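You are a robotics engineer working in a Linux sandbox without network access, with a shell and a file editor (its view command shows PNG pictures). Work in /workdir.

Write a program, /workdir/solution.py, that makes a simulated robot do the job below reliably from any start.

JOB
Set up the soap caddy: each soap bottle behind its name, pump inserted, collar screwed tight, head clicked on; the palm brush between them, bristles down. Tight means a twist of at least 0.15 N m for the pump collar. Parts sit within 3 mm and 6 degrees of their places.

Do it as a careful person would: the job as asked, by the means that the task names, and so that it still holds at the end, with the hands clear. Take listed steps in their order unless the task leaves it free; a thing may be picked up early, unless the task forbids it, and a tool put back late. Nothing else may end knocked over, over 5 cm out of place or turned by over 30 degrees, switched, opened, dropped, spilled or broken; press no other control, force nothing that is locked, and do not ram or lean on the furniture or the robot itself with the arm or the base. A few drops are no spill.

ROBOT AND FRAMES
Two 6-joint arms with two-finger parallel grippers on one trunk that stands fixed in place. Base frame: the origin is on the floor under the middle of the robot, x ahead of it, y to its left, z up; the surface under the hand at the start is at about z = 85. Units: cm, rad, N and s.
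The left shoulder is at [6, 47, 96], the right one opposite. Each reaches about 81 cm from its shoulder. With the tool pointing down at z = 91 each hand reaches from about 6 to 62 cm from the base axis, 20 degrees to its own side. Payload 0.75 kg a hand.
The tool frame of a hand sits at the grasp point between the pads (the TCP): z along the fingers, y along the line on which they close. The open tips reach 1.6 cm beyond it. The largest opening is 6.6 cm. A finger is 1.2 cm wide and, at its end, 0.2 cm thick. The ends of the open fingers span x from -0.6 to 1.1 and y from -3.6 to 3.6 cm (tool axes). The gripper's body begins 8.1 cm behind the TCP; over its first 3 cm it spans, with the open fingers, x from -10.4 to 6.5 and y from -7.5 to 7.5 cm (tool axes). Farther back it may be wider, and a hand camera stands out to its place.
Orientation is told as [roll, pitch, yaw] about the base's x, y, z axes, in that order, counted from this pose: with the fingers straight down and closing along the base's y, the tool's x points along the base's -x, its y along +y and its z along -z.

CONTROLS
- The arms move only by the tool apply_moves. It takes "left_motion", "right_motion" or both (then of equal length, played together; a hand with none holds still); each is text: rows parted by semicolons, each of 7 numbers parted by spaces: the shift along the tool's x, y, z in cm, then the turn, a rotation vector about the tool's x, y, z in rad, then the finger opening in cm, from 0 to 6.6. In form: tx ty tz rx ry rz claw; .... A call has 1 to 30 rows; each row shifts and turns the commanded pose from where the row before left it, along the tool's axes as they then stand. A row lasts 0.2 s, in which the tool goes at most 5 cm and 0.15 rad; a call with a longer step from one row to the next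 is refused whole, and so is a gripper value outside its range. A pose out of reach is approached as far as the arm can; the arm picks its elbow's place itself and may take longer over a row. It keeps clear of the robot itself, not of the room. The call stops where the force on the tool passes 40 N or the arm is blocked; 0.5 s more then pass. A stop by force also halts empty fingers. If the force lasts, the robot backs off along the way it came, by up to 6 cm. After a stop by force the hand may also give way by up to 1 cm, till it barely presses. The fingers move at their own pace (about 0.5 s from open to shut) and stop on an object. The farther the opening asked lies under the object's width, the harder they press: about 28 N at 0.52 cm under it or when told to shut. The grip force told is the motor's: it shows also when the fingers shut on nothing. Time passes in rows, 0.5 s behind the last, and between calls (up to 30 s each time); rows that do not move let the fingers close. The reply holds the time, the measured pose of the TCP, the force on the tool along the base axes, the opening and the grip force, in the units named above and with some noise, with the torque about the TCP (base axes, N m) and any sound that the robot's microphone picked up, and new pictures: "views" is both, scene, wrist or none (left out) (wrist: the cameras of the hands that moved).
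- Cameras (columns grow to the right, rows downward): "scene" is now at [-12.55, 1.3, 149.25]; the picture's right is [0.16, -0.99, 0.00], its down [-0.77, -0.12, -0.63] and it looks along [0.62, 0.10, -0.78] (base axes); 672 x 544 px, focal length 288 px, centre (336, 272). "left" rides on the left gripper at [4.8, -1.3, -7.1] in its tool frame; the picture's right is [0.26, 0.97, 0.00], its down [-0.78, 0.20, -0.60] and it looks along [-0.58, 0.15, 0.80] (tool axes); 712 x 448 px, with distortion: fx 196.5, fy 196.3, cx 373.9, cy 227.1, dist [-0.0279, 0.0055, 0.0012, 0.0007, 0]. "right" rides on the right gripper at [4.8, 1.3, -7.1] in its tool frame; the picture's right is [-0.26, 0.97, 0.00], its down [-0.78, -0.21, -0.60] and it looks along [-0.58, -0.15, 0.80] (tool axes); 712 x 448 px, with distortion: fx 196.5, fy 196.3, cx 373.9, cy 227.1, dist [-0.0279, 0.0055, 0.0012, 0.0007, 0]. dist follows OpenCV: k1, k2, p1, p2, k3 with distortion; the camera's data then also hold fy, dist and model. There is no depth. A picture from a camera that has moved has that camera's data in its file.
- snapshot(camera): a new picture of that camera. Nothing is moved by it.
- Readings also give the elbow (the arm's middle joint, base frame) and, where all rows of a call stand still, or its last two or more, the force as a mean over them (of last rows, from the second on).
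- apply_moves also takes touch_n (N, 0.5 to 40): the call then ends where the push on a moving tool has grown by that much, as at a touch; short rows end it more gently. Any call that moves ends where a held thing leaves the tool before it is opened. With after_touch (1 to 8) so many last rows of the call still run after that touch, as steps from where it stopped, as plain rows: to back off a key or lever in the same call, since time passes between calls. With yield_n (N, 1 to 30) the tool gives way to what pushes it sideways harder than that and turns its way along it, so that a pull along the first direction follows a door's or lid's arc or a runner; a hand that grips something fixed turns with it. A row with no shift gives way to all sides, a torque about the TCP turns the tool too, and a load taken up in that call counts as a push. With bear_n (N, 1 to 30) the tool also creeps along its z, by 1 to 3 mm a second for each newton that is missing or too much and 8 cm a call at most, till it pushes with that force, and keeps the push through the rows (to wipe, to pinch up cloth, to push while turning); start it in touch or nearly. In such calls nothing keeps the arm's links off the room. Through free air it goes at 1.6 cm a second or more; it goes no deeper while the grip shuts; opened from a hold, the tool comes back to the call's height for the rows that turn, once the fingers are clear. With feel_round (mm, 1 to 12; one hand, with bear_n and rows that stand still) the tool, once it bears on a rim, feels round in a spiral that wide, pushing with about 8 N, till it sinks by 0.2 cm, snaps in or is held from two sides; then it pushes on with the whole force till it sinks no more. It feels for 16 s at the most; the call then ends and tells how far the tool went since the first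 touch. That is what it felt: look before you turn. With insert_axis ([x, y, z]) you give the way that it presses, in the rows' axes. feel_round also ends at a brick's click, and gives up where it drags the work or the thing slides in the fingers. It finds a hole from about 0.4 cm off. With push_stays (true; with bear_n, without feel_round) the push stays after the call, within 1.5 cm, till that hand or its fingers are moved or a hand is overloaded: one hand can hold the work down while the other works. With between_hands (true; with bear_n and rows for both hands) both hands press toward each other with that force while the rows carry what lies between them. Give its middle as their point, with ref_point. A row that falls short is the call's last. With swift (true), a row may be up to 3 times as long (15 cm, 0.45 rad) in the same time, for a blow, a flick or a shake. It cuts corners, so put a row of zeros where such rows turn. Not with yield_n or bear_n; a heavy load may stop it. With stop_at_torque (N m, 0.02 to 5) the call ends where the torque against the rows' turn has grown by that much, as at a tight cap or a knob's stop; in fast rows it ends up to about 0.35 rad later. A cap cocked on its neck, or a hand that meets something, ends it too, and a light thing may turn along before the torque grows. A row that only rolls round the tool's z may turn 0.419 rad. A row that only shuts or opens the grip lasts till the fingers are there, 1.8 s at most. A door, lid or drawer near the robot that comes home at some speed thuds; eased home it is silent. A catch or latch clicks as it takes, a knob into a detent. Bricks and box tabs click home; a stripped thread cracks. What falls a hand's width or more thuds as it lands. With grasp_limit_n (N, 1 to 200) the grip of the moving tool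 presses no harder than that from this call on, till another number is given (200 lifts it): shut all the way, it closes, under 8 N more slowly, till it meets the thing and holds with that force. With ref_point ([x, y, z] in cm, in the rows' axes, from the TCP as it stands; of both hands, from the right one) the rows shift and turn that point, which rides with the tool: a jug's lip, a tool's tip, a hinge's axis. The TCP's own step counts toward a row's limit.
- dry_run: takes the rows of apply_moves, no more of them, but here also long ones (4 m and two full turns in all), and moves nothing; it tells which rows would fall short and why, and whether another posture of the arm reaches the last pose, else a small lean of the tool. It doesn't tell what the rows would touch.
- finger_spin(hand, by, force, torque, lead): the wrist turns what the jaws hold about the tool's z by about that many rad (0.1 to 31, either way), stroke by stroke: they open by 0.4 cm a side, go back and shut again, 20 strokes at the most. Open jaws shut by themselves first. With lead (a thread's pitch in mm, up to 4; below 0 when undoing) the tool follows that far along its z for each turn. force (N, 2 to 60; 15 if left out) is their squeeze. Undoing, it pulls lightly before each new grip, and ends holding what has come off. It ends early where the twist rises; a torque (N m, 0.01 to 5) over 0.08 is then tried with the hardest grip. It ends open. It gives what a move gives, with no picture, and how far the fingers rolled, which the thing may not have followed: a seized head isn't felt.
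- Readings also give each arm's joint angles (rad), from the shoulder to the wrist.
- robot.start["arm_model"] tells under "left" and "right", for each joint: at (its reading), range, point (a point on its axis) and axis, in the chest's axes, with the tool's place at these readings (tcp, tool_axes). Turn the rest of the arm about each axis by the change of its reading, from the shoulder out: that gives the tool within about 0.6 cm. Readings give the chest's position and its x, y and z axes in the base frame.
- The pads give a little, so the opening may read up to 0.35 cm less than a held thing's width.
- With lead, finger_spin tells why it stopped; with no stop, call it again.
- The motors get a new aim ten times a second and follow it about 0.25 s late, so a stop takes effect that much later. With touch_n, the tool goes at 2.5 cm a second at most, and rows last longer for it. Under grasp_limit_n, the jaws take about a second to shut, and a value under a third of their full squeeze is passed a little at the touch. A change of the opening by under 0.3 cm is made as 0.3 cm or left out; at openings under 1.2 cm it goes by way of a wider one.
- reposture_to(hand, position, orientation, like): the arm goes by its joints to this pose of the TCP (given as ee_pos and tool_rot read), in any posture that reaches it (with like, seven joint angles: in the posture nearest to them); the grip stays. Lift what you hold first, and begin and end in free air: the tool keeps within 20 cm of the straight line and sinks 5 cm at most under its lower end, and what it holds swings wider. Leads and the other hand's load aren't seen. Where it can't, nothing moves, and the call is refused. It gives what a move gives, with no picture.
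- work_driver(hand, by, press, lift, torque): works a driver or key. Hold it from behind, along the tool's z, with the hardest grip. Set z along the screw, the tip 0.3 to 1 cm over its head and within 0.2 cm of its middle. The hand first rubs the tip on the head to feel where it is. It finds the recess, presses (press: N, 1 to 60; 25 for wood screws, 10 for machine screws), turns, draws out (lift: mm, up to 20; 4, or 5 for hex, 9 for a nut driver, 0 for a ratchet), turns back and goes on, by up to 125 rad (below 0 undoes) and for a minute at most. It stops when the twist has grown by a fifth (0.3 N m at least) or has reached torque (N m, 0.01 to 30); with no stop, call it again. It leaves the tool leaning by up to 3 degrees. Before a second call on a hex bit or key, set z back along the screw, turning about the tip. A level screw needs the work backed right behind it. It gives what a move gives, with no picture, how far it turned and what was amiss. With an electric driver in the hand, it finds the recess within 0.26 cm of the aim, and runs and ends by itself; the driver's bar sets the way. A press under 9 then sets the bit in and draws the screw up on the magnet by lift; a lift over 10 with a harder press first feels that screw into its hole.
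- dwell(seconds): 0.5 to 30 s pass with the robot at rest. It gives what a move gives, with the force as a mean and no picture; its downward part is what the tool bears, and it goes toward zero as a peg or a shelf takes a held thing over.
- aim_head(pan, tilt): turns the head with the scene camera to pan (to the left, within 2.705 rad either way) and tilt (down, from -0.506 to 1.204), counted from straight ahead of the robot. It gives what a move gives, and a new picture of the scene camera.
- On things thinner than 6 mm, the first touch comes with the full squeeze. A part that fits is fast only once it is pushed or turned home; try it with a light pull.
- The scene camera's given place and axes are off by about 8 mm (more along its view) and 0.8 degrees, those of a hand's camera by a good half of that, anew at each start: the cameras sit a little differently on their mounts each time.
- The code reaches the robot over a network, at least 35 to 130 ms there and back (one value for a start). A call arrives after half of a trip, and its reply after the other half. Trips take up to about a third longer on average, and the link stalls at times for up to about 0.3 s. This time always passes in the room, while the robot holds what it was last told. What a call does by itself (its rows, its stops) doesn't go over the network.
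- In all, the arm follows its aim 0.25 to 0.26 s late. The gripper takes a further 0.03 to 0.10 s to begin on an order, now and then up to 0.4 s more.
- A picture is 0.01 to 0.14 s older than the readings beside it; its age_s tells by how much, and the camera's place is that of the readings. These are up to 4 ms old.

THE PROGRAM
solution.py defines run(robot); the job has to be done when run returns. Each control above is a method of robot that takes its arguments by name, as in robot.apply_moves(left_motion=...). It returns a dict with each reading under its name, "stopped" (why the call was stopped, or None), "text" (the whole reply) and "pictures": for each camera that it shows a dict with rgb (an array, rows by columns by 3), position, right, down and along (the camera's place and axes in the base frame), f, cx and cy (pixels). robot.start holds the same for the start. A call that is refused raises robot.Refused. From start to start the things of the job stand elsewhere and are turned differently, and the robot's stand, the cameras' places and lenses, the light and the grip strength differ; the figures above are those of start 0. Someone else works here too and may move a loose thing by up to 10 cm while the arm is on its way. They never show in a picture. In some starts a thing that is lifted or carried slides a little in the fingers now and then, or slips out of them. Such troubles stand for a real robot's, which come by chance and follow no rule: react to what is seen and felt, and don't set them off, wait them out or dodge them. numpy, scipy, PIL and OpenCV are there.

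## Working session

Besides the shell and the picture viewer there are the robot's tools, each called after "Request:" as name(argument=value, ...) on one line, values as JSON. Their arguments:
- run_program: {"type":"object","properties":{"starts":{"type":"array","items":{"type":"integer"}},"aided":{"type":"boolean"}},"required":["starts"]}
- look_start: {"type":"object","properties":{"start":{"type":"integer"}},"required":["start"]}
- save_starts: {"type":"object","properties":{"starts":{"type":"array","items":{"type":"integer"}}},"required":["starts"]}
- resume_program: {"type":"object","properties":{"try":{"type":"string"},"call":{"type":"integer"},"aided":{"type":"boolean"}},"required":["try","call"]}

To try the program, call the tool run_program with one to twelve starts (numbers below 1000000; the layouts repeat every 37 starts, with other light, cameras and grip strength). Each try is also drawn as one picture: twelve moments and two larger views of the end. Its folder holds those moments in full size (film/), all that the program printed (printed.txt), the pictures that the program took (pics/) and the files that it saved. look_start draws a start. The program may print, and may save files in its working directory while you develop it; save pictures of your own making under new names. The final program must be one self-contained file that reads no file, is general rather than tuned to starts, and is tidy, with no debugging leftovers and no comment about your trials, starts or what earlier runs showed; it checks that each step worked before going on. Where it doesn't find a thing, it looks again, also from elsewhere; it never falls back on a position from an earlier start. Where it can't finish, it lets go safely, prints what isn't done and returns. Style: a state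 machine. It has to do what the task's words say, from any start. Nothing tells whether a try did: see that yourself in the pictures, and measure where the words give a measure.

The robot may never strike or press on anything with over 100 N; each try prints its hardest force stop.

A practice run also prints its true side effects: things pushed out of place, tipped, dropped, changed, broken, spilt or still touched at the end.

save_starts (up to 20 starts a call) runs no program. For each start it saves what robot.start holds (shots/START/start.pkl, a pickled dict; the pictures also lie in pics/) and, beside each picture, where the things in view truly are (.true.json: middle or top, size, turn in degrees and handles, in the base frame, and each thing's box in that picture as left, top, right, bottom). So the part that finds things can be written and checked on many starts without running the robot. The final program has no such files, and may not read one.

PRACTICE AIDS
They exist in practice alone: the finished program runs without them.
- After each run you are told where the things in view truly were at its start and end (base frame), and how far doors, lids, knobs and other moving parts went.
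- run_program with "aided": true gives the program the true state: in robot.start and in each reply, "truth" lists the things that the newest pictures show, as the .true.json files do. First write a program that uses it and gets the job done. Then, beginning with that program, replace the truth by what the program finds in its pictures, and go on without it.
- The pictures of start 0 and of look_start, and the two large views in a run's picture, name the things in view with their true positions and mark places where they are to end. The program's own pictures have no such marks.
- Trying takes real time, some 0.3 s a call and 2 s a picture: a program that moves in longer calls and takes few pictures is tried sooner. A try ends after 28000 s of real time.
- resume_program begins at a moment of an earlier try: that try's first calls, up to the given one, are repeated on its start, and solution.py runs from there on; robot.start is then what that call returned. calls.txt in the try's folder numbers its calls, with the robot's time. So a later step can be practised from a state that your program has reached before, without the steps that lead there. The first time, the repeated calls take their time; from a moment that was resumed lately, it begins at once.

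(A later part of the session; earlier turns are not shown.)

View /workdir/dev/far039.png

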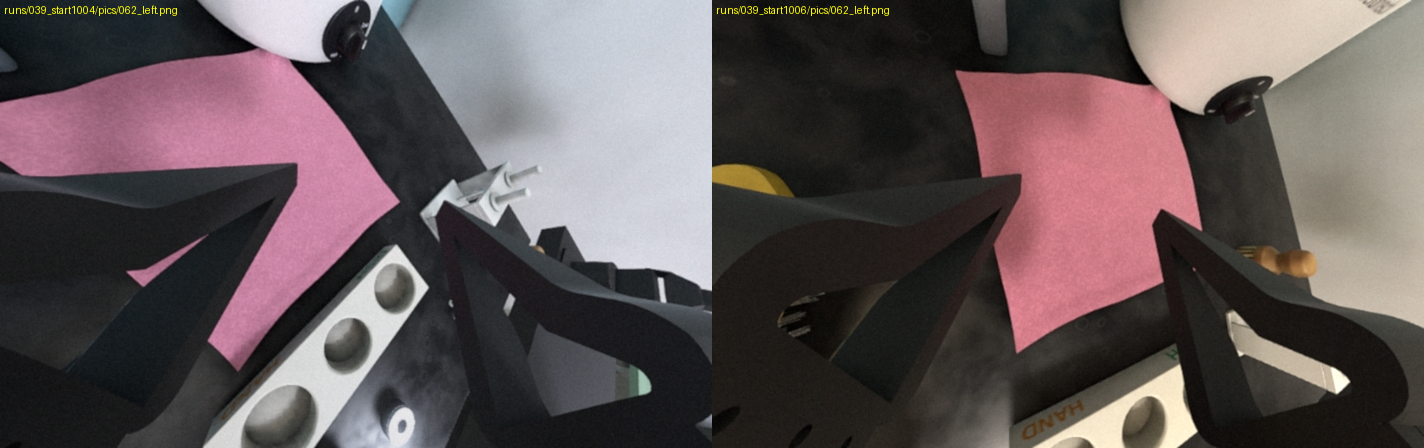

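View /workdir/dev/seq1002.png

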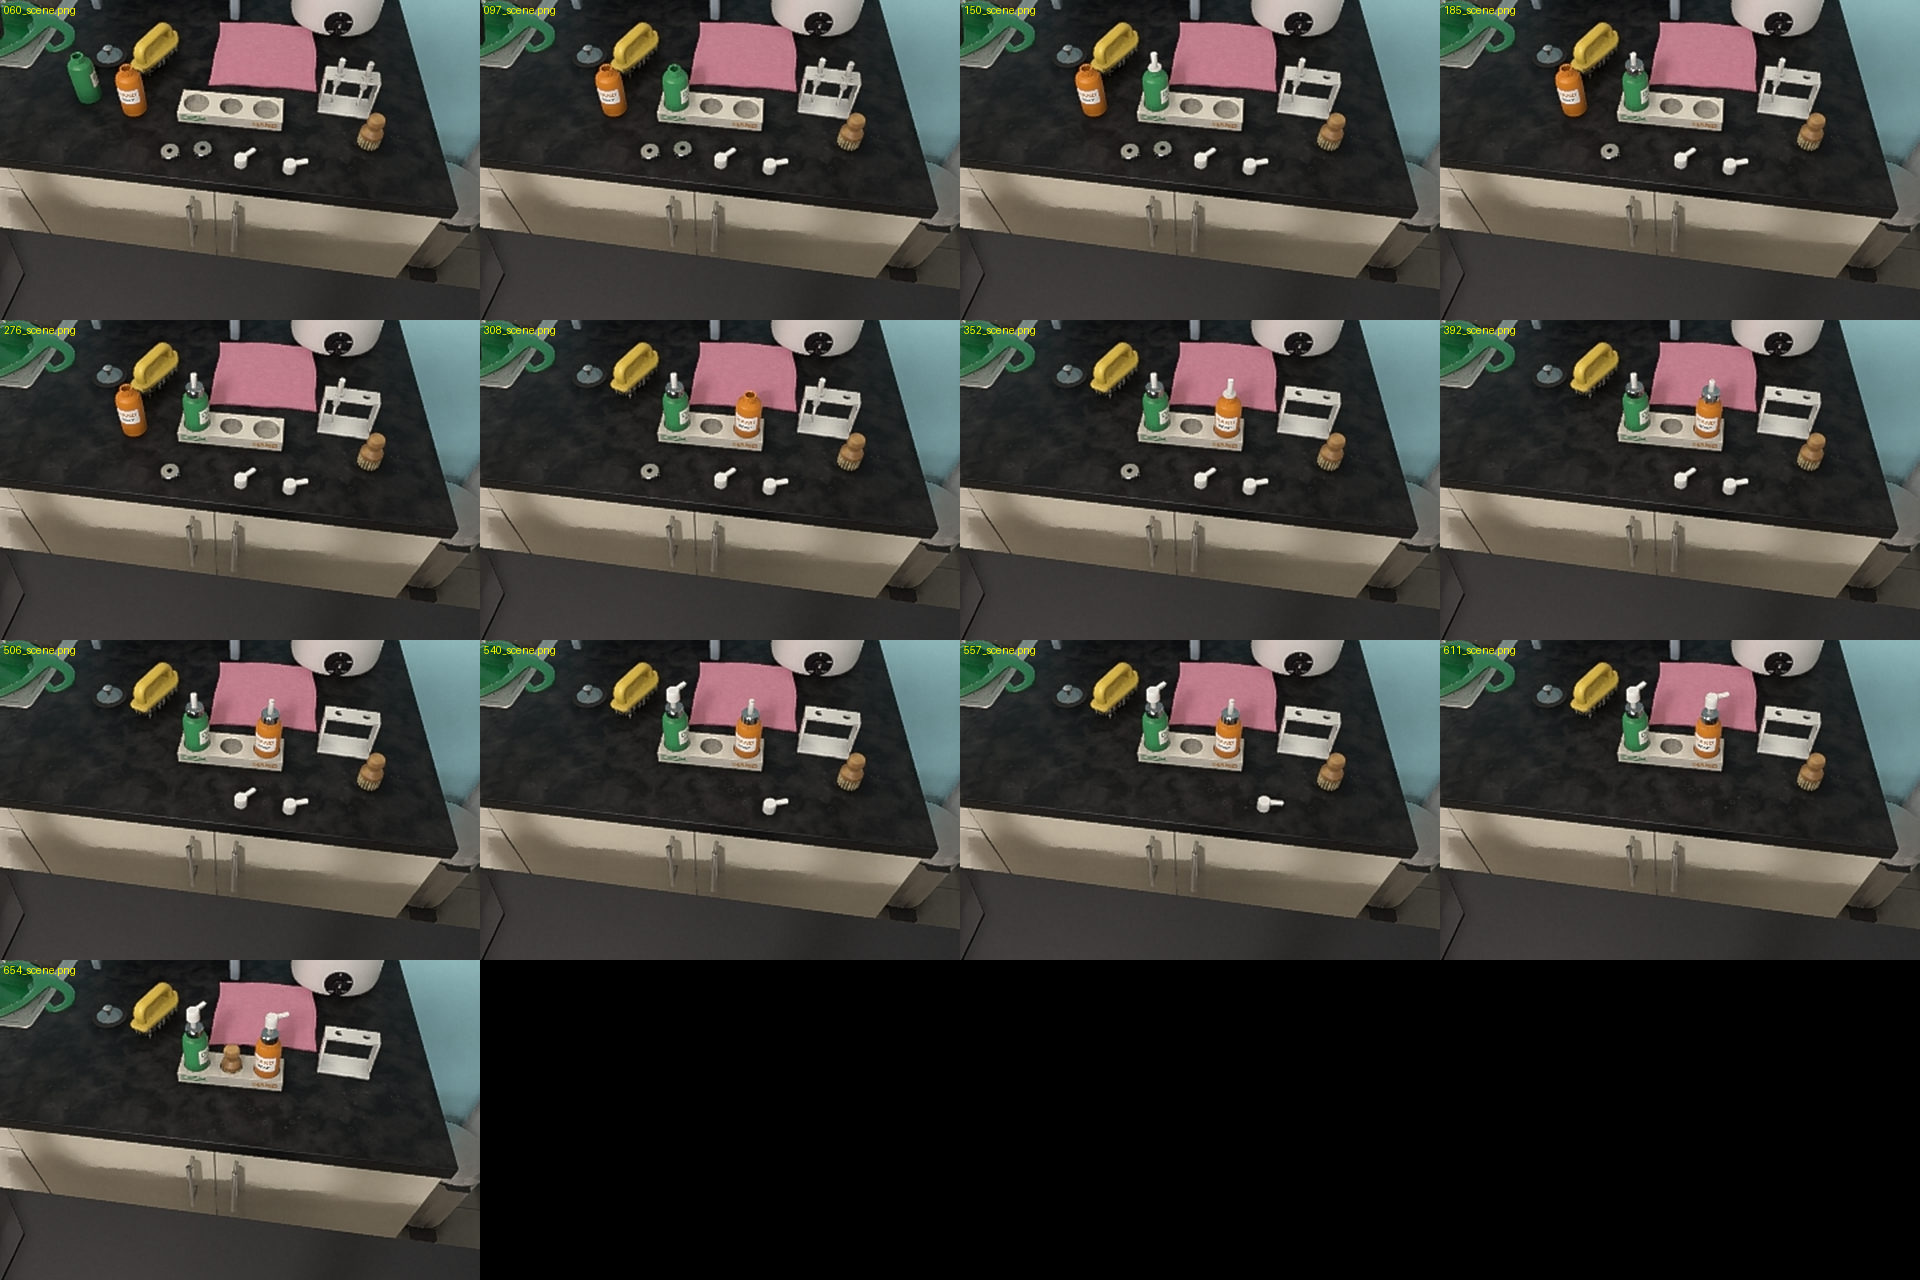

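View /workdir/dev/seq1003.png

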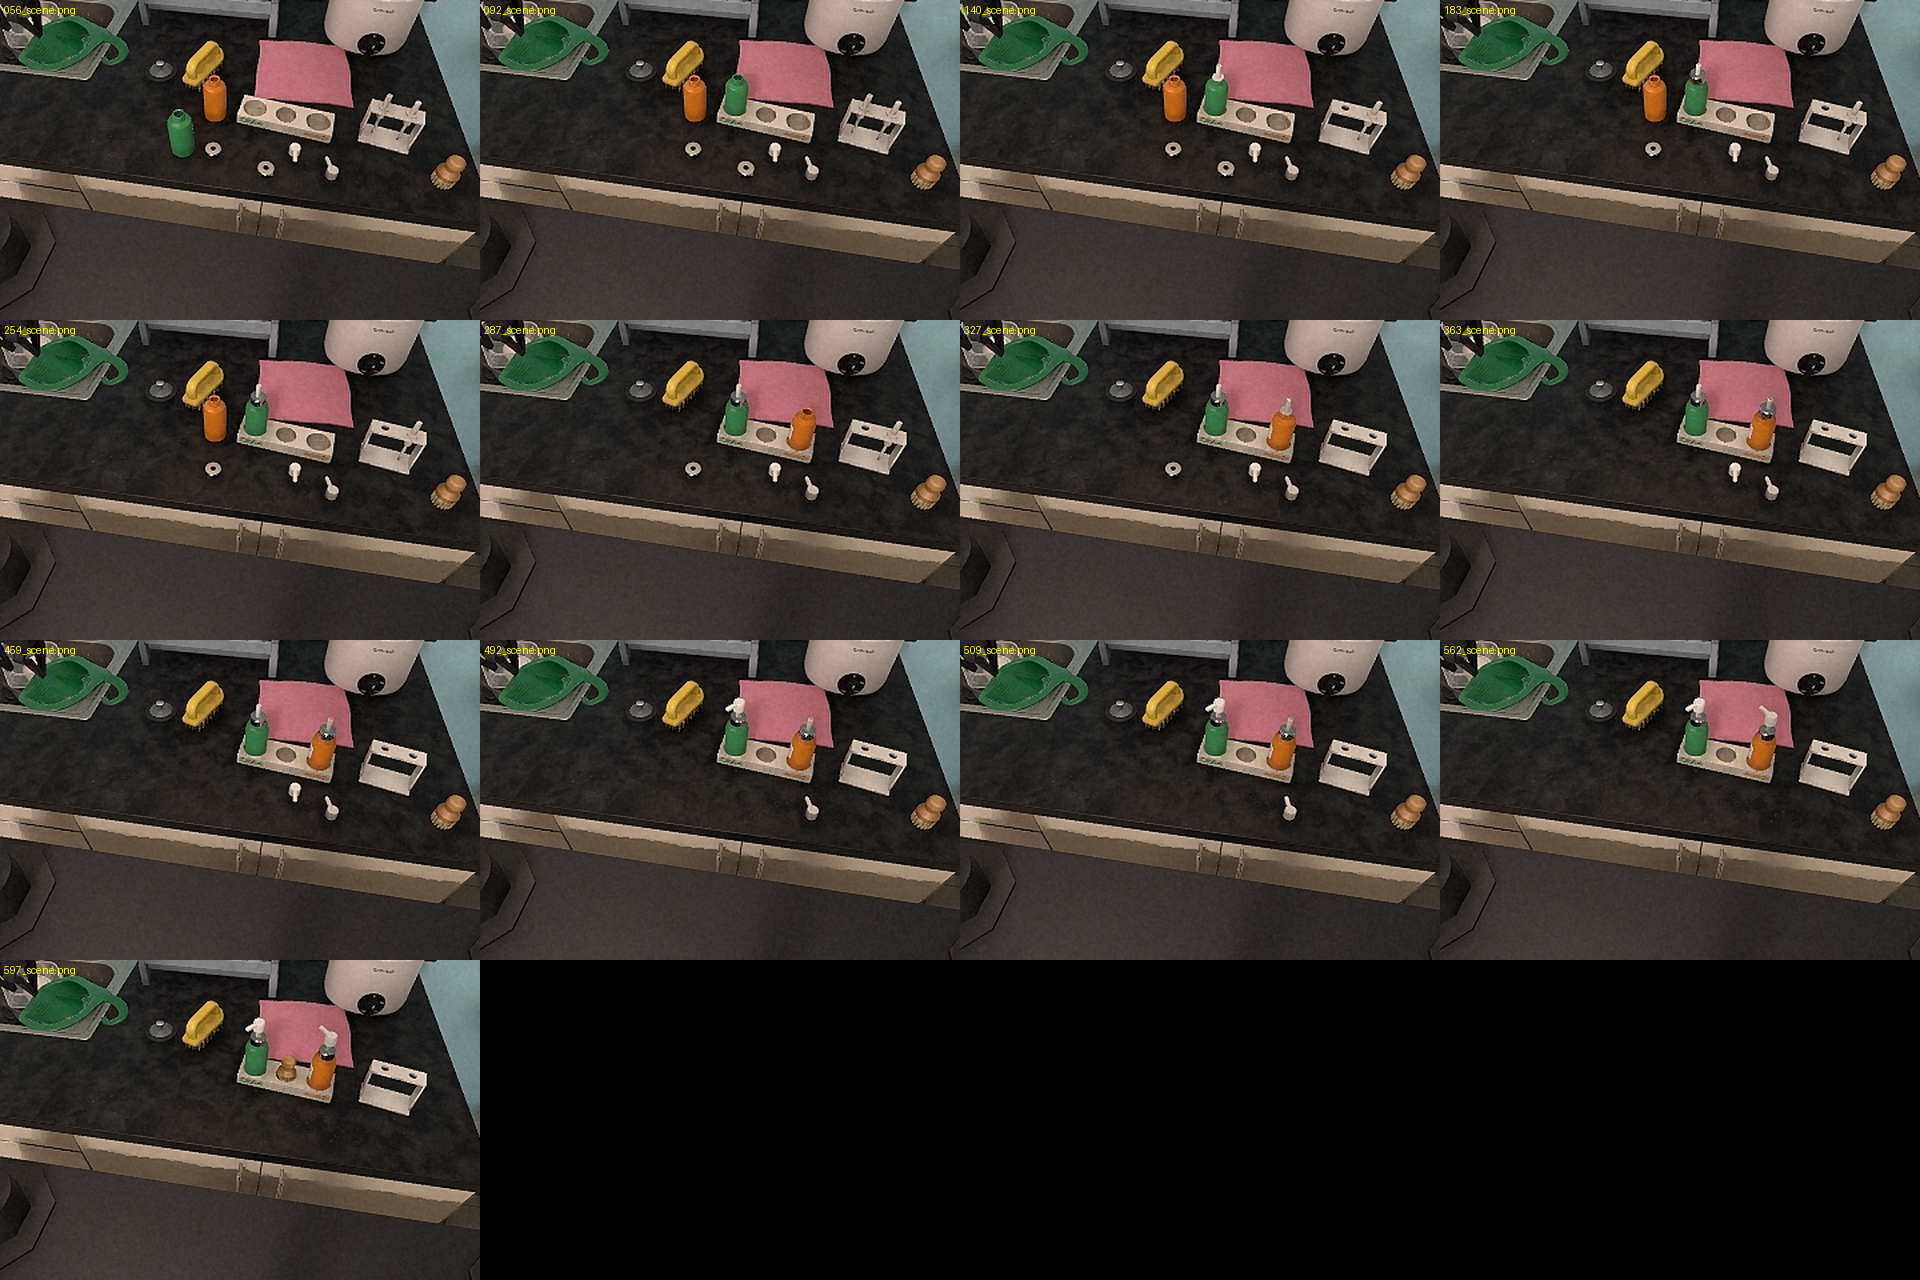

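Request:
run_program(starts=[1012,1013,1014,1015,1016,1017,1018,1019,1020,1021,1022,1023])

```text
start 1012: the program ran to its end; ended at 976 s after 596 calls; force stops 0; side effects: none; picture: runs/040_start1012/film.png
truly, at the start (base frame, cm): soap caddy middle [50.2, 7.6, 86.5], turned -95.0 degrees; dish soap bottle middle [41.4, 33.4, 90.8], turned 25.0 degrees; pump insert middle [54.5, -11.1, 91.9], turned -103.0 degrees; hand soap bottle middle [51.2, 24.8, 90.8], turned -90.0 degrees; pump insert middle [53.2, -16.6, 91.9], turned -103.0 degrees; palm brush middle [37.8, -16.3, 88.7], turned 32.0 degrees; pump collar middle [36.2, 12.4, 85.9], turned 179.0 degrees; pump head middle [39.4, 2.3, 86.1], turned 64.0 degrees; pump collar middle [41.8, 17.6, 85.9], turned 74.0 degrees; pump head middle [40.6, -9.0, 86.1], turned -171.0 degrees; pump stand middle [53.9, -13.8, 89.7], turned -103.0 degrees; scrubbing brush middle [65.7, 28.1, 89.2], turned -20.0 degrees
truly, at the end (base frame, cm): soap caddy middle [50.1, 7.6, 86.5], turned -96.0 degrees; dish soap bottle middle [50.8, 15.1, 91.6], turned 12.0 degrees; pump insert middle [50.8, 15.1, 94.9], turned -85.0 degrees; hand soap bottle middle [49.3, 0.1, 91.6], turned -111.0 degrees; pump insert middle [49.3, 0.1, 94.9], turned -117.0 degrees; palm brush middle [50.2, 7.6, 89.5], turned 82.0 degrees; pump collar middle [49.3, 0.1, 97.1], turned 153.0 degrees; pump head middle [52.0, 14.9, 100.8], turned 81.0 degrees; pump collar middle [50.8, 15.1, 97.1], turned 67.0 degrees; pump head middle [48.8, 1.2, 100.9], turned -150.0 degrees; sink stopper middle [64.0, 40.0, 86.9], turned -90.0 degrees; scrubbing brush middle [65.7, 28.1, 89.2], turned -20.0 degrees
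truly, parts that move: rice cooker heat dial turns from 210 (shut) to 0 (open) degrees: 210 at the start, 210 to 210 on the way, 210 at the end; left store cupboard door turns from 0 (shut) to 108 (open) degrees: 0 at the start, 0 to 0 on the way, 0 at the end; right store cupboard door turns from 0 (shut) to 108 (open) degrees: 0 at the start, 0 to 0 on the way, 0 at the end

start 1013: the program ran to its end; ended at 4788 s after 1348 calls; force stops 0; side effects: none; picture: runs/040_start1013/film.png
truly, at the start (base frame, cm): soap caddy middle [57.7, 0.6, 86.5], turned -92.0 degrees; dish soap bottle middle [52.2, 33.7, 90.8], turned -64.0 degrees; pump insert middle [47.9, -15.9, 91.9], turned -69.0 degrees; hand soap bottle middle [54.5, 19.7, 90.8], turned -105.0 degrees; pump insert middle [49.9, -21.2, 91.9], turned -69.0 degrees; palm brush middle [73.5, -25.3, 88.7], turned 178.0 degrees; pump collar middle [40.6, 8.8, 85.9], turned -96.0 degrees; pump head middle [46.2, -1.8, 86.1], turned -178.0 degrees; pump collar middle [46.1, 12.5, 85.9], turned -165.0 degrees; pump head middle [48.9, -8.3, 86.1], turned -102.0 degrees; pump stand middle [48.9, -18.5, 89.7], turned -69.0 degrees; scrubbing brush middle [70.7, 23.1, 89.2], turned -20.0 degrees
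truly, at the end (base frame, cm): soap caddy middle [57.6, 0.5, 86.5], turned -91.0 degrees; dish soap bottle middle [57.8, 8.0, 91.6], turned -72.0 degrees; hand soap bottle middle [57.4, -7.1, 91.6], turned -113.0 degrees; palm brush middle [57.6, 0.3, 89.5], turned 139.0 degrees; pump collar middle [57.4, -7.1, 97.1], turned -152.0 degrees; pump head middle [56.9, 8.8, 100.9], turned -128.0 degrees; pump collar middle [57.8, 8.0, 97.1], turned 105.0 degrees; pump head middle [58.2, -6.2, 100.8], turned 140.0 degrees; pump stand middle [48.9, -18.4, 89.7], turned -69.0 degrees
truly, parts that move: rice cooker heat dial turns from 210 (shut) to 0 (open) degrees: 210 at the start, 210 to 210 on the way, 210 at the end; left store cupboard door turns from 0 (shut) to 108 (open) degrees: 0 at the start, 0 to 0 on the way, 0 at the end; right store cupboard door turns from 0 (shut) to 108 (open) degrees: 0 at the start, 0 to 0 on the way, 0 at the end; steel cooking tweezers arm turns from 0 (shut) to 3 (open) degrees: 0.1 at the start, 0.1 to 0.1 on the way, 0.1 at the end; green box clasp turns from 0 (shut) to 150 (open) degrees: 14 at the start, 14 to 14 on the way, 14 at the end
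Setback in LET_GO: the head does not sit in its place
Setback in SEEK: no head is in sight
Setback in CARRY: the seat of the head is not where it was seen
Setback in CARRY: the seat of the head is not where it was seen
Setback in SEEK: no insert is in sight
Setback in SEEK: no insert is in sight
Setback in SEEK: no insert is in sight
Setback in SEEK: no insert is in sight
Not done: seat the insert of the dish bottle
Not done: seat the collar of the dish bottle
Not done: tighten the collar of the dish bottle
Not done: seat the head of the dish bottle
Not done: click the head of the dish bottle

start 1014: the program ran to its end; ended at 1007 s after 586 calls; force stops 0; side effects: none; picture: runs/040_start1014/film.png
truly, at the start (base frame, cm): soap caddy middle [45.0, 9.8, 86.5], turned -77.0 degrees; dish soap bottle middle [39.9, 41.1, 90.8], turned -106.0 degrees; pump insert middle [48.0, -9.9, 91.9], turned -92.0 degrees; hand soap bottle middle [40.5, 32.5, 90.8], turned -64.0 degrees; pump insert middle [47.7, -15.5, 91.9], turned -92.0 degrees; palm brush middle [35.1, -12.9, 88.7], turned 156.0 degrees; pump collar middle [32.1, 16.6, 85.9], turned -168.0 degrees; pump head middle [34.3, 9.8, 86.1], turned -55.0 degrees; pump collar middle [31.7, 24.8, 85.9], turned -163.0 degrees; pump head middle [33.5, 1.8, 86.1], turned -101.0 degrees; pump stand middle [47.9, -12.7, 89.7], turned -92.0 degrees; scrubbing brush middle [60.7, 33.1, 89.2], turned -20.0 degrees; dish cloth middle [66.2, 6.8, 85.3], its own corners [[52.5, 19.0, 85.5], [53.8, -5.9, 85.3], [78.8, -5.0, 85.5], [77.7, 20.0, 85.4]], 100% lying open; sink stopper middle [59.0, 45.0, 86.9], turned -90.0 degrees
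truly, at the end (base frame, cm): soap caddy middle [45.0, 9.7, 86.5], turned -77.0 degrees; dish soap bottle middle [43.3, 17.0, 91.6], turned -133.0 degrees; pump insert middle [43.3, 17.0, 94.9], turned -172.0 degrees; hand soap bottle middle [46.7, 2.3, 91.6], turned -87.0 degrees; pump insert middle [46.7, 2.2, 94.9], turned -107.0 degrees; palm brush middle [45.1, 9.6, 89.5], turned -115.0 degrees; pump collar middle [43.3, 17.0, 97.1], turned 179.0 degrees; pump head middle [45.9, 3.2, 100.9], turned -140.0 degrees; pump collar middle [46.7, 2.3, 97.1], turned -48.0 degrees; pump head middle [42.4, 17.8, 100.9], turned -132.0 degrees; scrubbing brush middle [60.7, 33.1, 89.2], turned -20.0 degrees; sink stopper middle [59.0, 45.0, 86.9], turned -90.0 degrees; pump stand middle [47.9, -12.7, 89.7], turned -93.0 degrees
truly, parts that move: rice cooker heat dial turns from 210 (shut) to 0 (open) degrees: 210 at the start, 210 to 210 on the way, 210 at the end; left store cupboard door turns from 0 (shut) to 108 (open) degrees: 0 at the start, 0 to 0 on the way, 0 at the end; right store cupboard door turns from 0 (shut) to 108 (open) degrees: 0 at the start, 0 to 0 on the way, 0 at the end

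start 1015: the program ran to its end; ended at 1002 s after 602 calls; force stops 0; side effects: none; picture: runs/040_start1015/film.png
truly, at the start (base frame, cm): soap caddy middle [50.7, 4.3, 86.5], turned -104.0 degrees; dish soap bottle middle [40.5, 43.9, 90.8], turned 73.0 degrees; pump insert middle [56.9, -16.4, 91.9], turned -115.0 degrees; hand soap bottle middle [50.4, 21.6, 90.8], turned -98.0 degrees; pump insert middle [54.5, -21.4, 91.9], turned -115.0 degrees; palm brush middle [45.1, -14.6, 88.7], turned -10.0 degrees; pump collar middle [37.6, 16.2, 85.9], turned 154.0 degrees; pump head middle [36.9, 4.3, 86.1], turned -65.0 degrees; pump collar middle [42.1, 28.3, 85.9], turned 61.0 degrees; pump head middle [40.2, -4.5, 86.1], turned -88.0 degrees; pump stand middle [55.7, -18.9, 89.7], turned -115.0 degrees
truly, at the end (base frame, cm): soap caddy middle [50.7, 4.0, 86.5], turned -104.0 degrees; dish soap bottle middle [52.4, 11.3, 91.6], turned 32.0 degrees; pump insert middle [48.8, -3.3, 94.9], turned -102.0 degrees; hand soap bottle middle [48.8, -3.2, 91.6], turned -138.0 degrees; palm brush middle [50.8, 4.0, 89.5], turned 10.0 degrees; pump collar middle [52.4, 11.3, 97.1], turned 121.0 degrees; pump head middle [51.5, 12.1, 100.9], turned -130.0 degrees; pump collar middle [48.8, -3.2, 97.1], turned -83.0 degrees; pump head middle [48.1, -4.2, 100.9], turned -40.0 degrees; pump stand middle [55.6, -18.7, 89.7], turned -115.0 degrees; sink stopper middle [64.0, 40.0, 86.9], turned -90.0 degrees; scrubbing brush middle [65.7, 28.1, 89.2], turned -20.0 degrees
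truly, parts that move: rice cooker heat dial turns from 210 (shut) to 0 (open) degrees: 210 at the start, 210 to 210 on the way, 210 at the end; left store cupboard door turns from 0 (shut) to 108 (open) degrees: 0 at the start, 0 to 0 on the way, 0 at the end; right store cupboard door turns from 0 (shut) to 108 (open) degrees: 0 at the start, 0 to 0 on the way, 0 at the end

start 1016: the program ran to its end; ended at 1119 s after 627 calls; force stops 0; side effects: none; picture: runs/040_start1016/film.png
truly, at the start (base frame, cm): soap caddy middle [50.5, 15.5, 86.5], turned -96.0 degrees; dish soap bottle middle [38.7, 41.7, 90.8], turned -36.0 degrees; pump insert middle [49.8, -7.5, 91.9], turned -91.0 degrees; hand soap bottle middle [47.5, 33.9, 90.8], turned 100.0 degrees; pump insert middle [49.6, -13.1, 91.9], turned -91.0 degrees; palm brush middle [37.1, -11.8, 88.7], turned 50.0 degrees; pump collar middle [39.3, 14.6, 85.9], turned -104.0 degrees; pump head middle [39.5, 4.0, 86.1], turned -88.0 degrees; pump collar middle [36.2, 29.3, 85.9], turned -130.0 degrees; pump head middle [38.2, -2.2, 86.1], turned 164.0 degrees; pump stand middle [49.7, -10.3, 89.7], turned -91.0 degrees; scrubbing brush middle [65.7, 33.1, 89.2], turned -20.0 degrees
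truly, at the end (base frame, cm): soap caddy middle [50.4, 15.3, 86.5], turned -96.0 degrees; dish soap bottle middle [51.3, 22.8, 91.6], turned 122.0 degrees; pump insert middle [51.3, 22.8, 94.9], turned 35.0 degrees; hand soap bottle middle [49.6, 7.8, 91.6], turned 69.0 degrees; pump insert middle [49.7, 7.8, 94.9], turned -97.0 degrees; palm brush middle [50.5, 15.2, 89.5], turned 130.0 degrees; pump collar middle [49.6, 7.8, 97.1], turned -107.0 degrees; pump head middle [50.3, 23.4, 100.9], turned -120.0 degrees; pump collar middle [51.3, 22.8, 97.1], turned -141.0 degrees; pump head middle [50.7, 7.2, 100.8], turned 60.0 degrees; sink stopper middle [64.0, 45.0, 86.9], turned -90.0 degrees; scrubbing brush middle [65.7, 33.1, 89.2], turned -20.0 degrees
truly, parts that move: rice cooker heat dial turns from 210 (shut) to 0 (open) degrees: 210 at the start, 210 to 210 on the way, 210 at the end; left store cupboard door turns from 0 (shut) to 108 (open) degrees: 0 at the start, 0 to 0 on the way, 0 at the end; right store cupboard door turns from 0 (shut) to 108 (open) degrees: 0 at the start, 0 to 0 on the way, 0 at the end
Setback in PICK: the head is not where it was seen

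start 1017: the program ran to its end; ended at 1125 s after 656 calls; force stops 0; side effects: none; picture: runs/040_start1017/film.png
truly, at the start (base frame, cm): soap caddy middle [53.1, 12.8, 86.5], turned -89.0 degrees; dish soap bottle middle [49.8, 39.9, 90.8], turned -17.0 degrees; pump insert middle [53.5, -11.3, 91.9], turned -101.0 degrees; hand soap bottle middle [55.1, 30.6, 90.8], turned -65.0 degrees; pump insert middle [52.5, -16.8, 91.9], turned -101.0 degrees; palm brush middle [43.3, -12.7, 88.7], turned -95.0 degrees; pump collar middle [43.5, 17.7, 85.9], turned -92.0 degrees; pump head middle [43.0, 9.2, 86.1], turned -66.0 degrees; pump collar middle [43.0, 30.1, 85.9], turned -57.0 degrees; pump head middle [43.7, -2.1, 86.1], turned -85.0 degrees; pump stand middle [53.0, -14.0, 89.7], turned -101.0 degrees
truly, at the end (base frame, cm): soap caddy middle [53.1, 12.9, 86.5], turned -89.0 degrees; dish soap bottle middle [53.0, 20.3, 91.6], turned -50.0 degrees; hand soap bottle middle [53.1, 5.3, 91.6], turned -96.0 degrees; palm brush middle [53.1, 12.7, 89.5], turned -15.0 degrees; pump collar middle [53.0, 20.3, 97.1], turned -117.0 degrees; pump head middle [51.9, 20.8, 100.9], turned -111.0 degrees; pump collar middle [53.1, 5.3, 97.1], turned -167.0 degrees; pump head middle [52.1, 6.0, 101.0], turned -118.0 degrees; pump stand middle [53.0, -14.0, 89.7], turned -101.0 degrees
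truly, parts that move: rice cooker heat dial turns from 210 (shut) to 0 (open) degrees: 210 at the start, 210 to 210 on the way, 210 at the end; left store cupboard door turns from 0 (shut) to 108 (open) degrees: 0 at the start, 0 to 0 on the way, 0 at the end; right store cupboard door turns from 0 (shut) to 108 (open) degrees: 0 at the start, 0 to 0 on the way, 0 at the end

start 1018: the program ran to its end; ended at 871 s after 511 calls; force stops 0; side effects: none; picture: runs/040_start1018/film.png
truly, at the start (base frame, cm): soap caddy middle [46.9, 7.6, 86.5], turned -94.0 degrees; dish soap bottle middle [40.3, 40.2, 90.8], turned 63.0 degrees; pump insert middle [34.5, -11.2, 91.9], turned -57.0 degrees; hand soap bottle middle [36.7, 24.5, 90.8], turned -74.0 degrees; pump insert middle [37.5, -15.9, 91.9], turned -57.0 degrees; palm brush middle [48.1, -24.5, 88.7], turned 70.0 degrees; pump collar middle [31.6, 9.4, 85.9], turned 52.0 degrees; pump head middle [32.3, 1.2, 86.1], turned -102.0 degrees; pump collar middle [38.9, 13.4, 85.9], turned -79.0 degrees; pump head middle [36.5, -3.8, 86.1], turned -84.0 degrees; pump stand middle [36.0, -13.6, 89.7], turned -57.0 degrees; scrubbing brush middle [60.7, 28.1, 89.2], turned -20.0 degrees
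truly, at the end (base frame, cm): soap caddy middle [46.9, 7.6, 86.5], turned -94.0 degrees; dish soap bottle middle [47.4, 15.0, 91.6], turned 36.0 degrees; pump insert middle [47.4, 15.1, 94.9], turned -44.0 degrees; hand soap bottle middle [46.4, 0.0, 91.6], turned -87.0 degrees; pump insert middle [46.4, 0.1, 94.9], turned -49.0 degrees; palm brush middle [47.0, 7.5, 89.5], turned 39.0 degrees; pump collar middle [47.4, 15.0, 97.1], turned 60.0 degrees; pump head middle [46.5, 15.8, 100.9], turned -129.0 degrees; pump collar middle [46.4, 0.0, 97.1], turned -105.0 degrees; pump head middle [45.3, 0.5, 100.9], turned -110.0 degrees; pump stand middle [36.0, -13.5, 89.7], turned -57.0 degrees; sink stopper middle [59.0, 40.0, 86.9], turned -90.0 degrees; scrubbing brush middle [60.7, 28.1, 89.2], turned -20.0 degrees
truly, parts that move: rice cooker heat dial turns from 210 (shut) to 0 (open) degrees: 210 at the start, 210 to 210 on the way, 210 at the end; right store cupboard door turns from 0 (shut) to 108 (open) degrees: 0 at the start, 0 to 0 on the way, 0 at the end

start 1019: the program ran to its end; ended at 1001 s after 573 calls; force stops 0; side effects: none; picture: runs/040_start1019/film.png
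truly, at the start (base frame, cm): soap caddy middle [45.0, 10.7, 86.5], turned -94.0 degrees; dish soap bottle middle [35.5, 45.0, 90.8], turned 117.0 degrees; pump insert middle [44.5, -7.4, 91.9], turned -71.0 degrees; hand soap bottle middle [32.0, 35.4, 90.8], turned 60.0 degrees; pump insert middle [46.3, -12.7, 91.9], turned -71.0 degrees; palm brush middle [33.8, -4.4, 88.7], turned 20.0 degrees; pump collar middle [36.6, 15.5, 85.9], turned -92.0 degrees; pump head middle [30.8, 14.0, 86.1], turned -93.0 degrees; pump collar middle [38.5, 27.0, 85.9], turned -66.0 degrees; pump head middle [32.2, 8.4, 86.1], turned -70.0 degrees; pump stand middle [45.4, -10.1, 89.7], turned -71.0 degrees; scrubbing brush middle [60.7, 33.1, 89.2], turned -20.0 degrees
truly, at the end (base frame, cm): soap caddy middle [45.1, 10.2, 86.5], turned -94.0 degrees; dish soap bottle middle [45.5, 17.7, 91.6], turned 86.0 degrees; pump insert middle [45.6, 17.7, 94.9], turned -37.0 degrees; hand soap bottle middle [44.7, 2.8, 91.6], turned 41.0 degrees; pump insert middle [44.6, 2.7, 94.9], turned -39.0 degrees; palm brush middle [45.2, 10.2, 89.5], turned 81.0 degrees; pump collar middle [45.5, 17.7, 97.1], turned -125.0 degrees; pump head middle [45.5, 2.0, 100.9], turned 50.0 degrees; pump collar middle [44.7, 2.8, 97.1], turned -63.0 degrees; pump head middle [44.7, 18.5, 100.9], turned -130.0 degrees; scrubbing brush middle [60.7, 33.1, 89.2], turned -20.0 degrees; sink stopper middle [59.0, 45.0, 86.9], turned -90.0 degrees; pump stand middle [45.2, -10.2, 89.7], turned -71.0 degrees
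truly, parts that move: rice cooker heat dial turns from 210 (shut) to 0 (open) degrees: 210 at the start, 210 to 210 on the way, 210 at the end; left store cupboard door turns from 0 (shut) to 108 (open) degrees: 0 at the start, 0 to 0 on the way, 0 at the end; right store cupboard door turns from 0 (shut) to 108 (open) degrees: 0 at the start, 0 to 0 on the way, 0 at the end

start 1020: the program ran to its end; ended at 946 s after 566 calls; force stops 0; side effects: none; picture: runs/040_start1020/film.png
truly, at the start (base frame, cm): soap caddy middle [50.0, 1.1, 86.5], turned -105.0 degrees; dish soap bottle middle [45.2, 30.4, 90.8], turned 35.0 degrees; pump insert middle [53.4, -21.1, 91.9], turned -89.0 degrees; hand soap bottle middle [37.7, 21.3, 90.8], turned -102.0 degrees; pump insert middle [53.5, -26.7, 91.9], turned -89.0 degrees; palm brush middle [41.6, -20.1, 88.7], turned -72.0 degrees; pump collar middle [37.2, 6.7, 85.9], turned -135.0 degrees; pump head middle [36.5, -0.9, 86.1], turned -83.0 degrees; pump collar middle [45.7, 18.6, 85.9], turned 106.0 degrees; pump head middle [39.4, -7.3, 86.1], turned -83.0 degrees; scrubbing brush middle [65.7, 23.1, 89.2], turned -20.0 degrees
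truly, at the end (base frame, cm): soap caddy middle [50.0, 1.1, 86.5], turned -104.0 degrees; dish soap bottle middle [51.9, 8.3, 91.6], turned 19.0 degrees; pump insert middle [48.1, -6.2, 94.9], turned -68.0 degrees; hand soap bottle middle [48.1, -6.1, 91.6], turned 2.0 degrees; pump insert middle [51.9, 8.4, 94.9], turned -45.0 degrees; palm brush middle [50.1, 1.2, 89.5], turned -114.0 degrees; pump collar middle [51.9, 8.3, 97.1], turned -150.0 degrees; pump head middle [51.0, 9.2, 100.9], turned -131.0 degrees; pump collar middle [48.1, -6.1, 97.1], turned 53.0 degrees; pump head middle [47.4, -7.1, 100.9], turned -39.0 degrees; pump stand middle [53.5, -24.1, 89.7], turned -89.0 degrees; sink stopper middle [64.0, 35.0, 86.9], turned -90.0 degrees
truly, parts that move: rice cooker heat dial turns from 210 (shut) to 0 (open) degrees: 210 at the start, 210 to 210 on the way, 210 at the end; right store cupboard door turns from 0 (shut) to 108 (open) degrees: 0 at the start, 0 to 0 on the way, 0 at the end

start 1021: the program ran to its end; ended at 1007 s after 604 calls; force stops 0; side effects: none; picture: runs/040_start1021/film.png
truly, at the start (base frame, cm): soap caddy middle [46.4, 17.4, 86.5], turned -82.0 degrees; dish soap bottle middle [33.7, 43.7, 90.8], turned 136.0 degrees; pump insert middle [50.7, -6.1, 91.9], turned -113.0 degrees; hand soap bottle middle [43.9, 36.0, 90.8], turned 141.0 degrees; pump insert middle [48.5, -11.3, 91.9], turned -113.0 degrees; palm brush middle [38.0, -12.5, 88.7], turned -45.0 degrees; pump collar middle [34.7, 21.1, 85.9], turned 83.0 degrees; pump head middle [32.8, 11.7, 86.1], turned -102.0 degrees; pump collar middle [32.7, 28.5, 85.9], turned -119.0 degrees; pump head middle [34.9, 6.5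, 86.1], turned -80.0 degrees; pump stand middle [49.6, -8.7, 89.7], turned -113.0 degrees; scrubbing brush middle [60.7, 38.1, 89.2], turned -20.0 degrees; sink stopper middle [59.0, 50.0, 86.9], turned -90.0 degrees; dish cloth middle [66.2, 11.8, 85.3], its own corners [[52.5, 24.0, 85.5], [53.8, -0.9, 85.3], [78.8, 0.0, 85.5], [77.7, 25.0, 85.4]], 100% lying open
truly, at the end (base frame, cm): soap caddy middle [46.4, 17.3, 86.5], turned -82.0 degrees; dish soap bottle middle [45.4, 24.7, 91.6], turned 116.0 degrees; hand soap bottle middle [47.5, 9.8, 91.6], turned 120.0 degrees; pump insert middle [47.6, 9.8, 94.9], turned -158.0 degrees; palm brush middle [46.5, 17.2, 89.5], turned -5.0 degrees; pump collar middle [45.4, 24.7, 97.1], turned 99.0 degrees; pump head middle [44.4, 25.4, 100.9], turned -121.0 degrees; pump collar middle [47.5, 9.8, 97.1], turned -145.0 degrees; pump head middle [46.7, 10.6, 100.9], turned -130.0 degrees; scrubbing brush middle [60.7, 38.1, 89.2], turned -20.0 degrees; sink stopper middle [59.0, 50.0, 86.9], turned -90.0 degrees
truly, parts that move: rice cooker heat dial turns from 210 (shut) to 0 (open) degrees: 210 at the start, 210 to 210 on the way, 210 at the end; left store cupboard door turns from 0 (shut) to 108 (open) degrees: 0 at the start, 0 to 0 on the way, 0 at the end; right store cupboard door turns from 0 (shut) to 108 (open) degrees: 0 at the start, 0 to 0 on the way, 0 at the end

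start 1022: the program ran to its end; ended at 898 s after 522 calls; force stops 0; side effects: none; picture: runs/040_start1022/film.png
truly, at the start (base frame, cm): soap caddy middle [46.5, 7.0, 86.5], turned -79.0 degrees; dish soap bottle middle [40.1, 36.5, 90.8], turned -139.0 degrees; pump insert middle [36.2, -11.1, 91.9], turned -85.0 degrees; hand soap bottle middle [38.7, 24.9, 90.8], turned -76.0 degrees; pump insert middle [36.7, -16.7, 91.9], turned -85.0 degrees; palm brush middle [36.7, -26.9, 88.7], turned -75.0 degrees; pump collar middle [36.5, 11.3, 85.9], turned 130.0 degrees; pump head middle [34.8, 3.8, 86.1], turned -78.0 degrees; pump collar middle [46.2, 25.6, 85.9], turned -57.0 degrees; pump head middle [32.3, -2.8, 86.1], turned -41.0 degrees; pump stand middle [36.4, -13.9, 89.7], turned -85.0 degrees; scrubbing brush middle [60.7, 28.1, 89.2], turned -20.0 degrees; sink stopper middle [59.0, 40.0, 86.9], turned -90.0 degrees; dish cloth middle [66.2, 1.8, 85.3], its own corners [[52.5, 14.0, 85.5], [53.8, -10.9, 85.3], [78.8, -10.0, 85.5], [77.7, 15.0, 85.4]], 100% lying open
truly, at the end (base frame, cm): soap caddy middle [46.5, 6.9, 86.5], turned -78.0 degrees; dish soap bottle middle [45.1, 14.3, 91.6], turned -170.0 degrees; pump insert middle [45.0, 14.3, 94.9], turned -47.0 degrees; hand soap bottle middle [48.0, -0.4, 91.6], turned -92.0 degrees; pump insert middle [47.9, -0.3, 94.9], turned 17.0 degrees; palm brush middle [46.6, 6.9, 89.5], turned -83.0 degrees; pump collar middle [45.1, 14.3, 97.1], turned 108.0 degrees; pump head middle [44.0, 14.9, 100.9], turned -121.0 degrees; pump collar middle [48.0, -0.4, 97.1], turned -31.0 degrees; pump head middle [48.7, -1.3, 100.8], turned 40.0 degrees; pump stand middle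 [36.5, -13.9, 89.7], turned -85.0 degrees; sink stopper middle [59.0, 40.0, 86.9], turned -90.0 degrees; scrubbing brush middle [60.7, 28.1, 89.2], turned -20.0 degrees
truly, parts that move: rice cooker heat dial turns from 210 (shut) to 0 (open) degrees: 210 at the start, 210 to 210 on the way, 210 at the end; left store cupboard door turns from 0 (shut) to 108 (open) degrees: 0 at the start, 0 to 0 on the way, 0 at the end; right store cupboard door turns from 0 (shut) to 108 (open) degrees: 0 at the start, 0 to 0 on the way, 0 at the end

start 1023: the program ran to its end; ended at 1004 s after 549 calls; force stops 0; side effects: none; picture: runs/040_start1023/film.png
truly, at the start (base frame, cm): soap caddy middle [45.0, 2.0, 86.5], turned -104.0 degrees; dish soap bottle middle [34.8, 31.3, 90.8], turned 80.0 degrees; pump insert middle [49.9, -20.3, 91.9], turned -79.0 degrees; hand soap bottle middle [40.7, 23.0, 90.8], turned -152.0 degrees; pump insert middle [51.0, -25.8, 91.9], turned -79.0 degrees; palm brush middle [39.1, -21.1, 88.7], turned -101.0 degrees; pump collar middle [34.4, 7.7, 85.9], turned -89.0 degrees; pump head middle [32.7, 0.6, 86.1], turned -130.0 degrees; pump collar middle [34.0, 14.0, 85.9], turned -73.0 degrees; pump head middle [33.0, -9.4, 86.1], turned -128.0 degrees; pump stand middle [50.4, -23.1, 89.7], turned -79.0 degrees; scrubbing brush middle [60.7, 23.1, 89.2], turned -20.0 degrees; dish cloth middle [66.2, -3.2, 85.3], its own corners [[52.5, 9.0, 85.5], [53.8, -15.9, 85.3], [78.8, -14.9, 85.5], [77.7, 10.0, 85.4]], 100% lying open
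truly, at the end (base frame, cm): soap caddy middle [44.9, 1.8, 86.5], turned -104.0 degrees; dish soap bottle middle [46.8, 9.1, 91.6], turned 66.0 degrees; pump insert middle [46.8, 9.2, 94.9], turned 24.0 degrees; hand soap bottle middle [43.1, -5.5, 91.6], turned 86.0 degrees; pump insert middle [43.2, -5.5, 94.9], turned -62.0 degrees; palm brush middle [45.1, 1.7, 89.5], turned -140.0 degrees; pump collar middle [46.8, 9.1, 97.1], turned -98.0 degrees; pump head middle [45.8, 9.8, 100.9], turned -120.0 degrees; pump collar middle [43.1, -5.5, 97.1], turned -121.0 degrees; pump head middle [42.6, -6.5, 101.0], turned -30.0 degrees; pump stand middle [50.4, -23.1, 89.7], turned -80.0 degrees; sink stopper middle [59.0, 35.0, 86.9], turned -90.0 degrees; scrubbing brush middle [60.7, 23.1, 89.2], turned -20.0 degrees
truly, parts that move: rice cooker heat dial turns from 210 (shut) to 0 (open) degrees: 210 at the start, 210 to 210 on the way, 210 at the end; left store cupboard door turns from 0 (shut) to 108 (open) degrees: 0 at the start, 0 to 0 on the way, 0 at the end; right store cupboard door turns from 0 (shut) to 108 (open) degrees: 0 at the start, 0 to 0 on the way, 0 at the end
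Setback in LET_GO: the insert does not sit in its place
```

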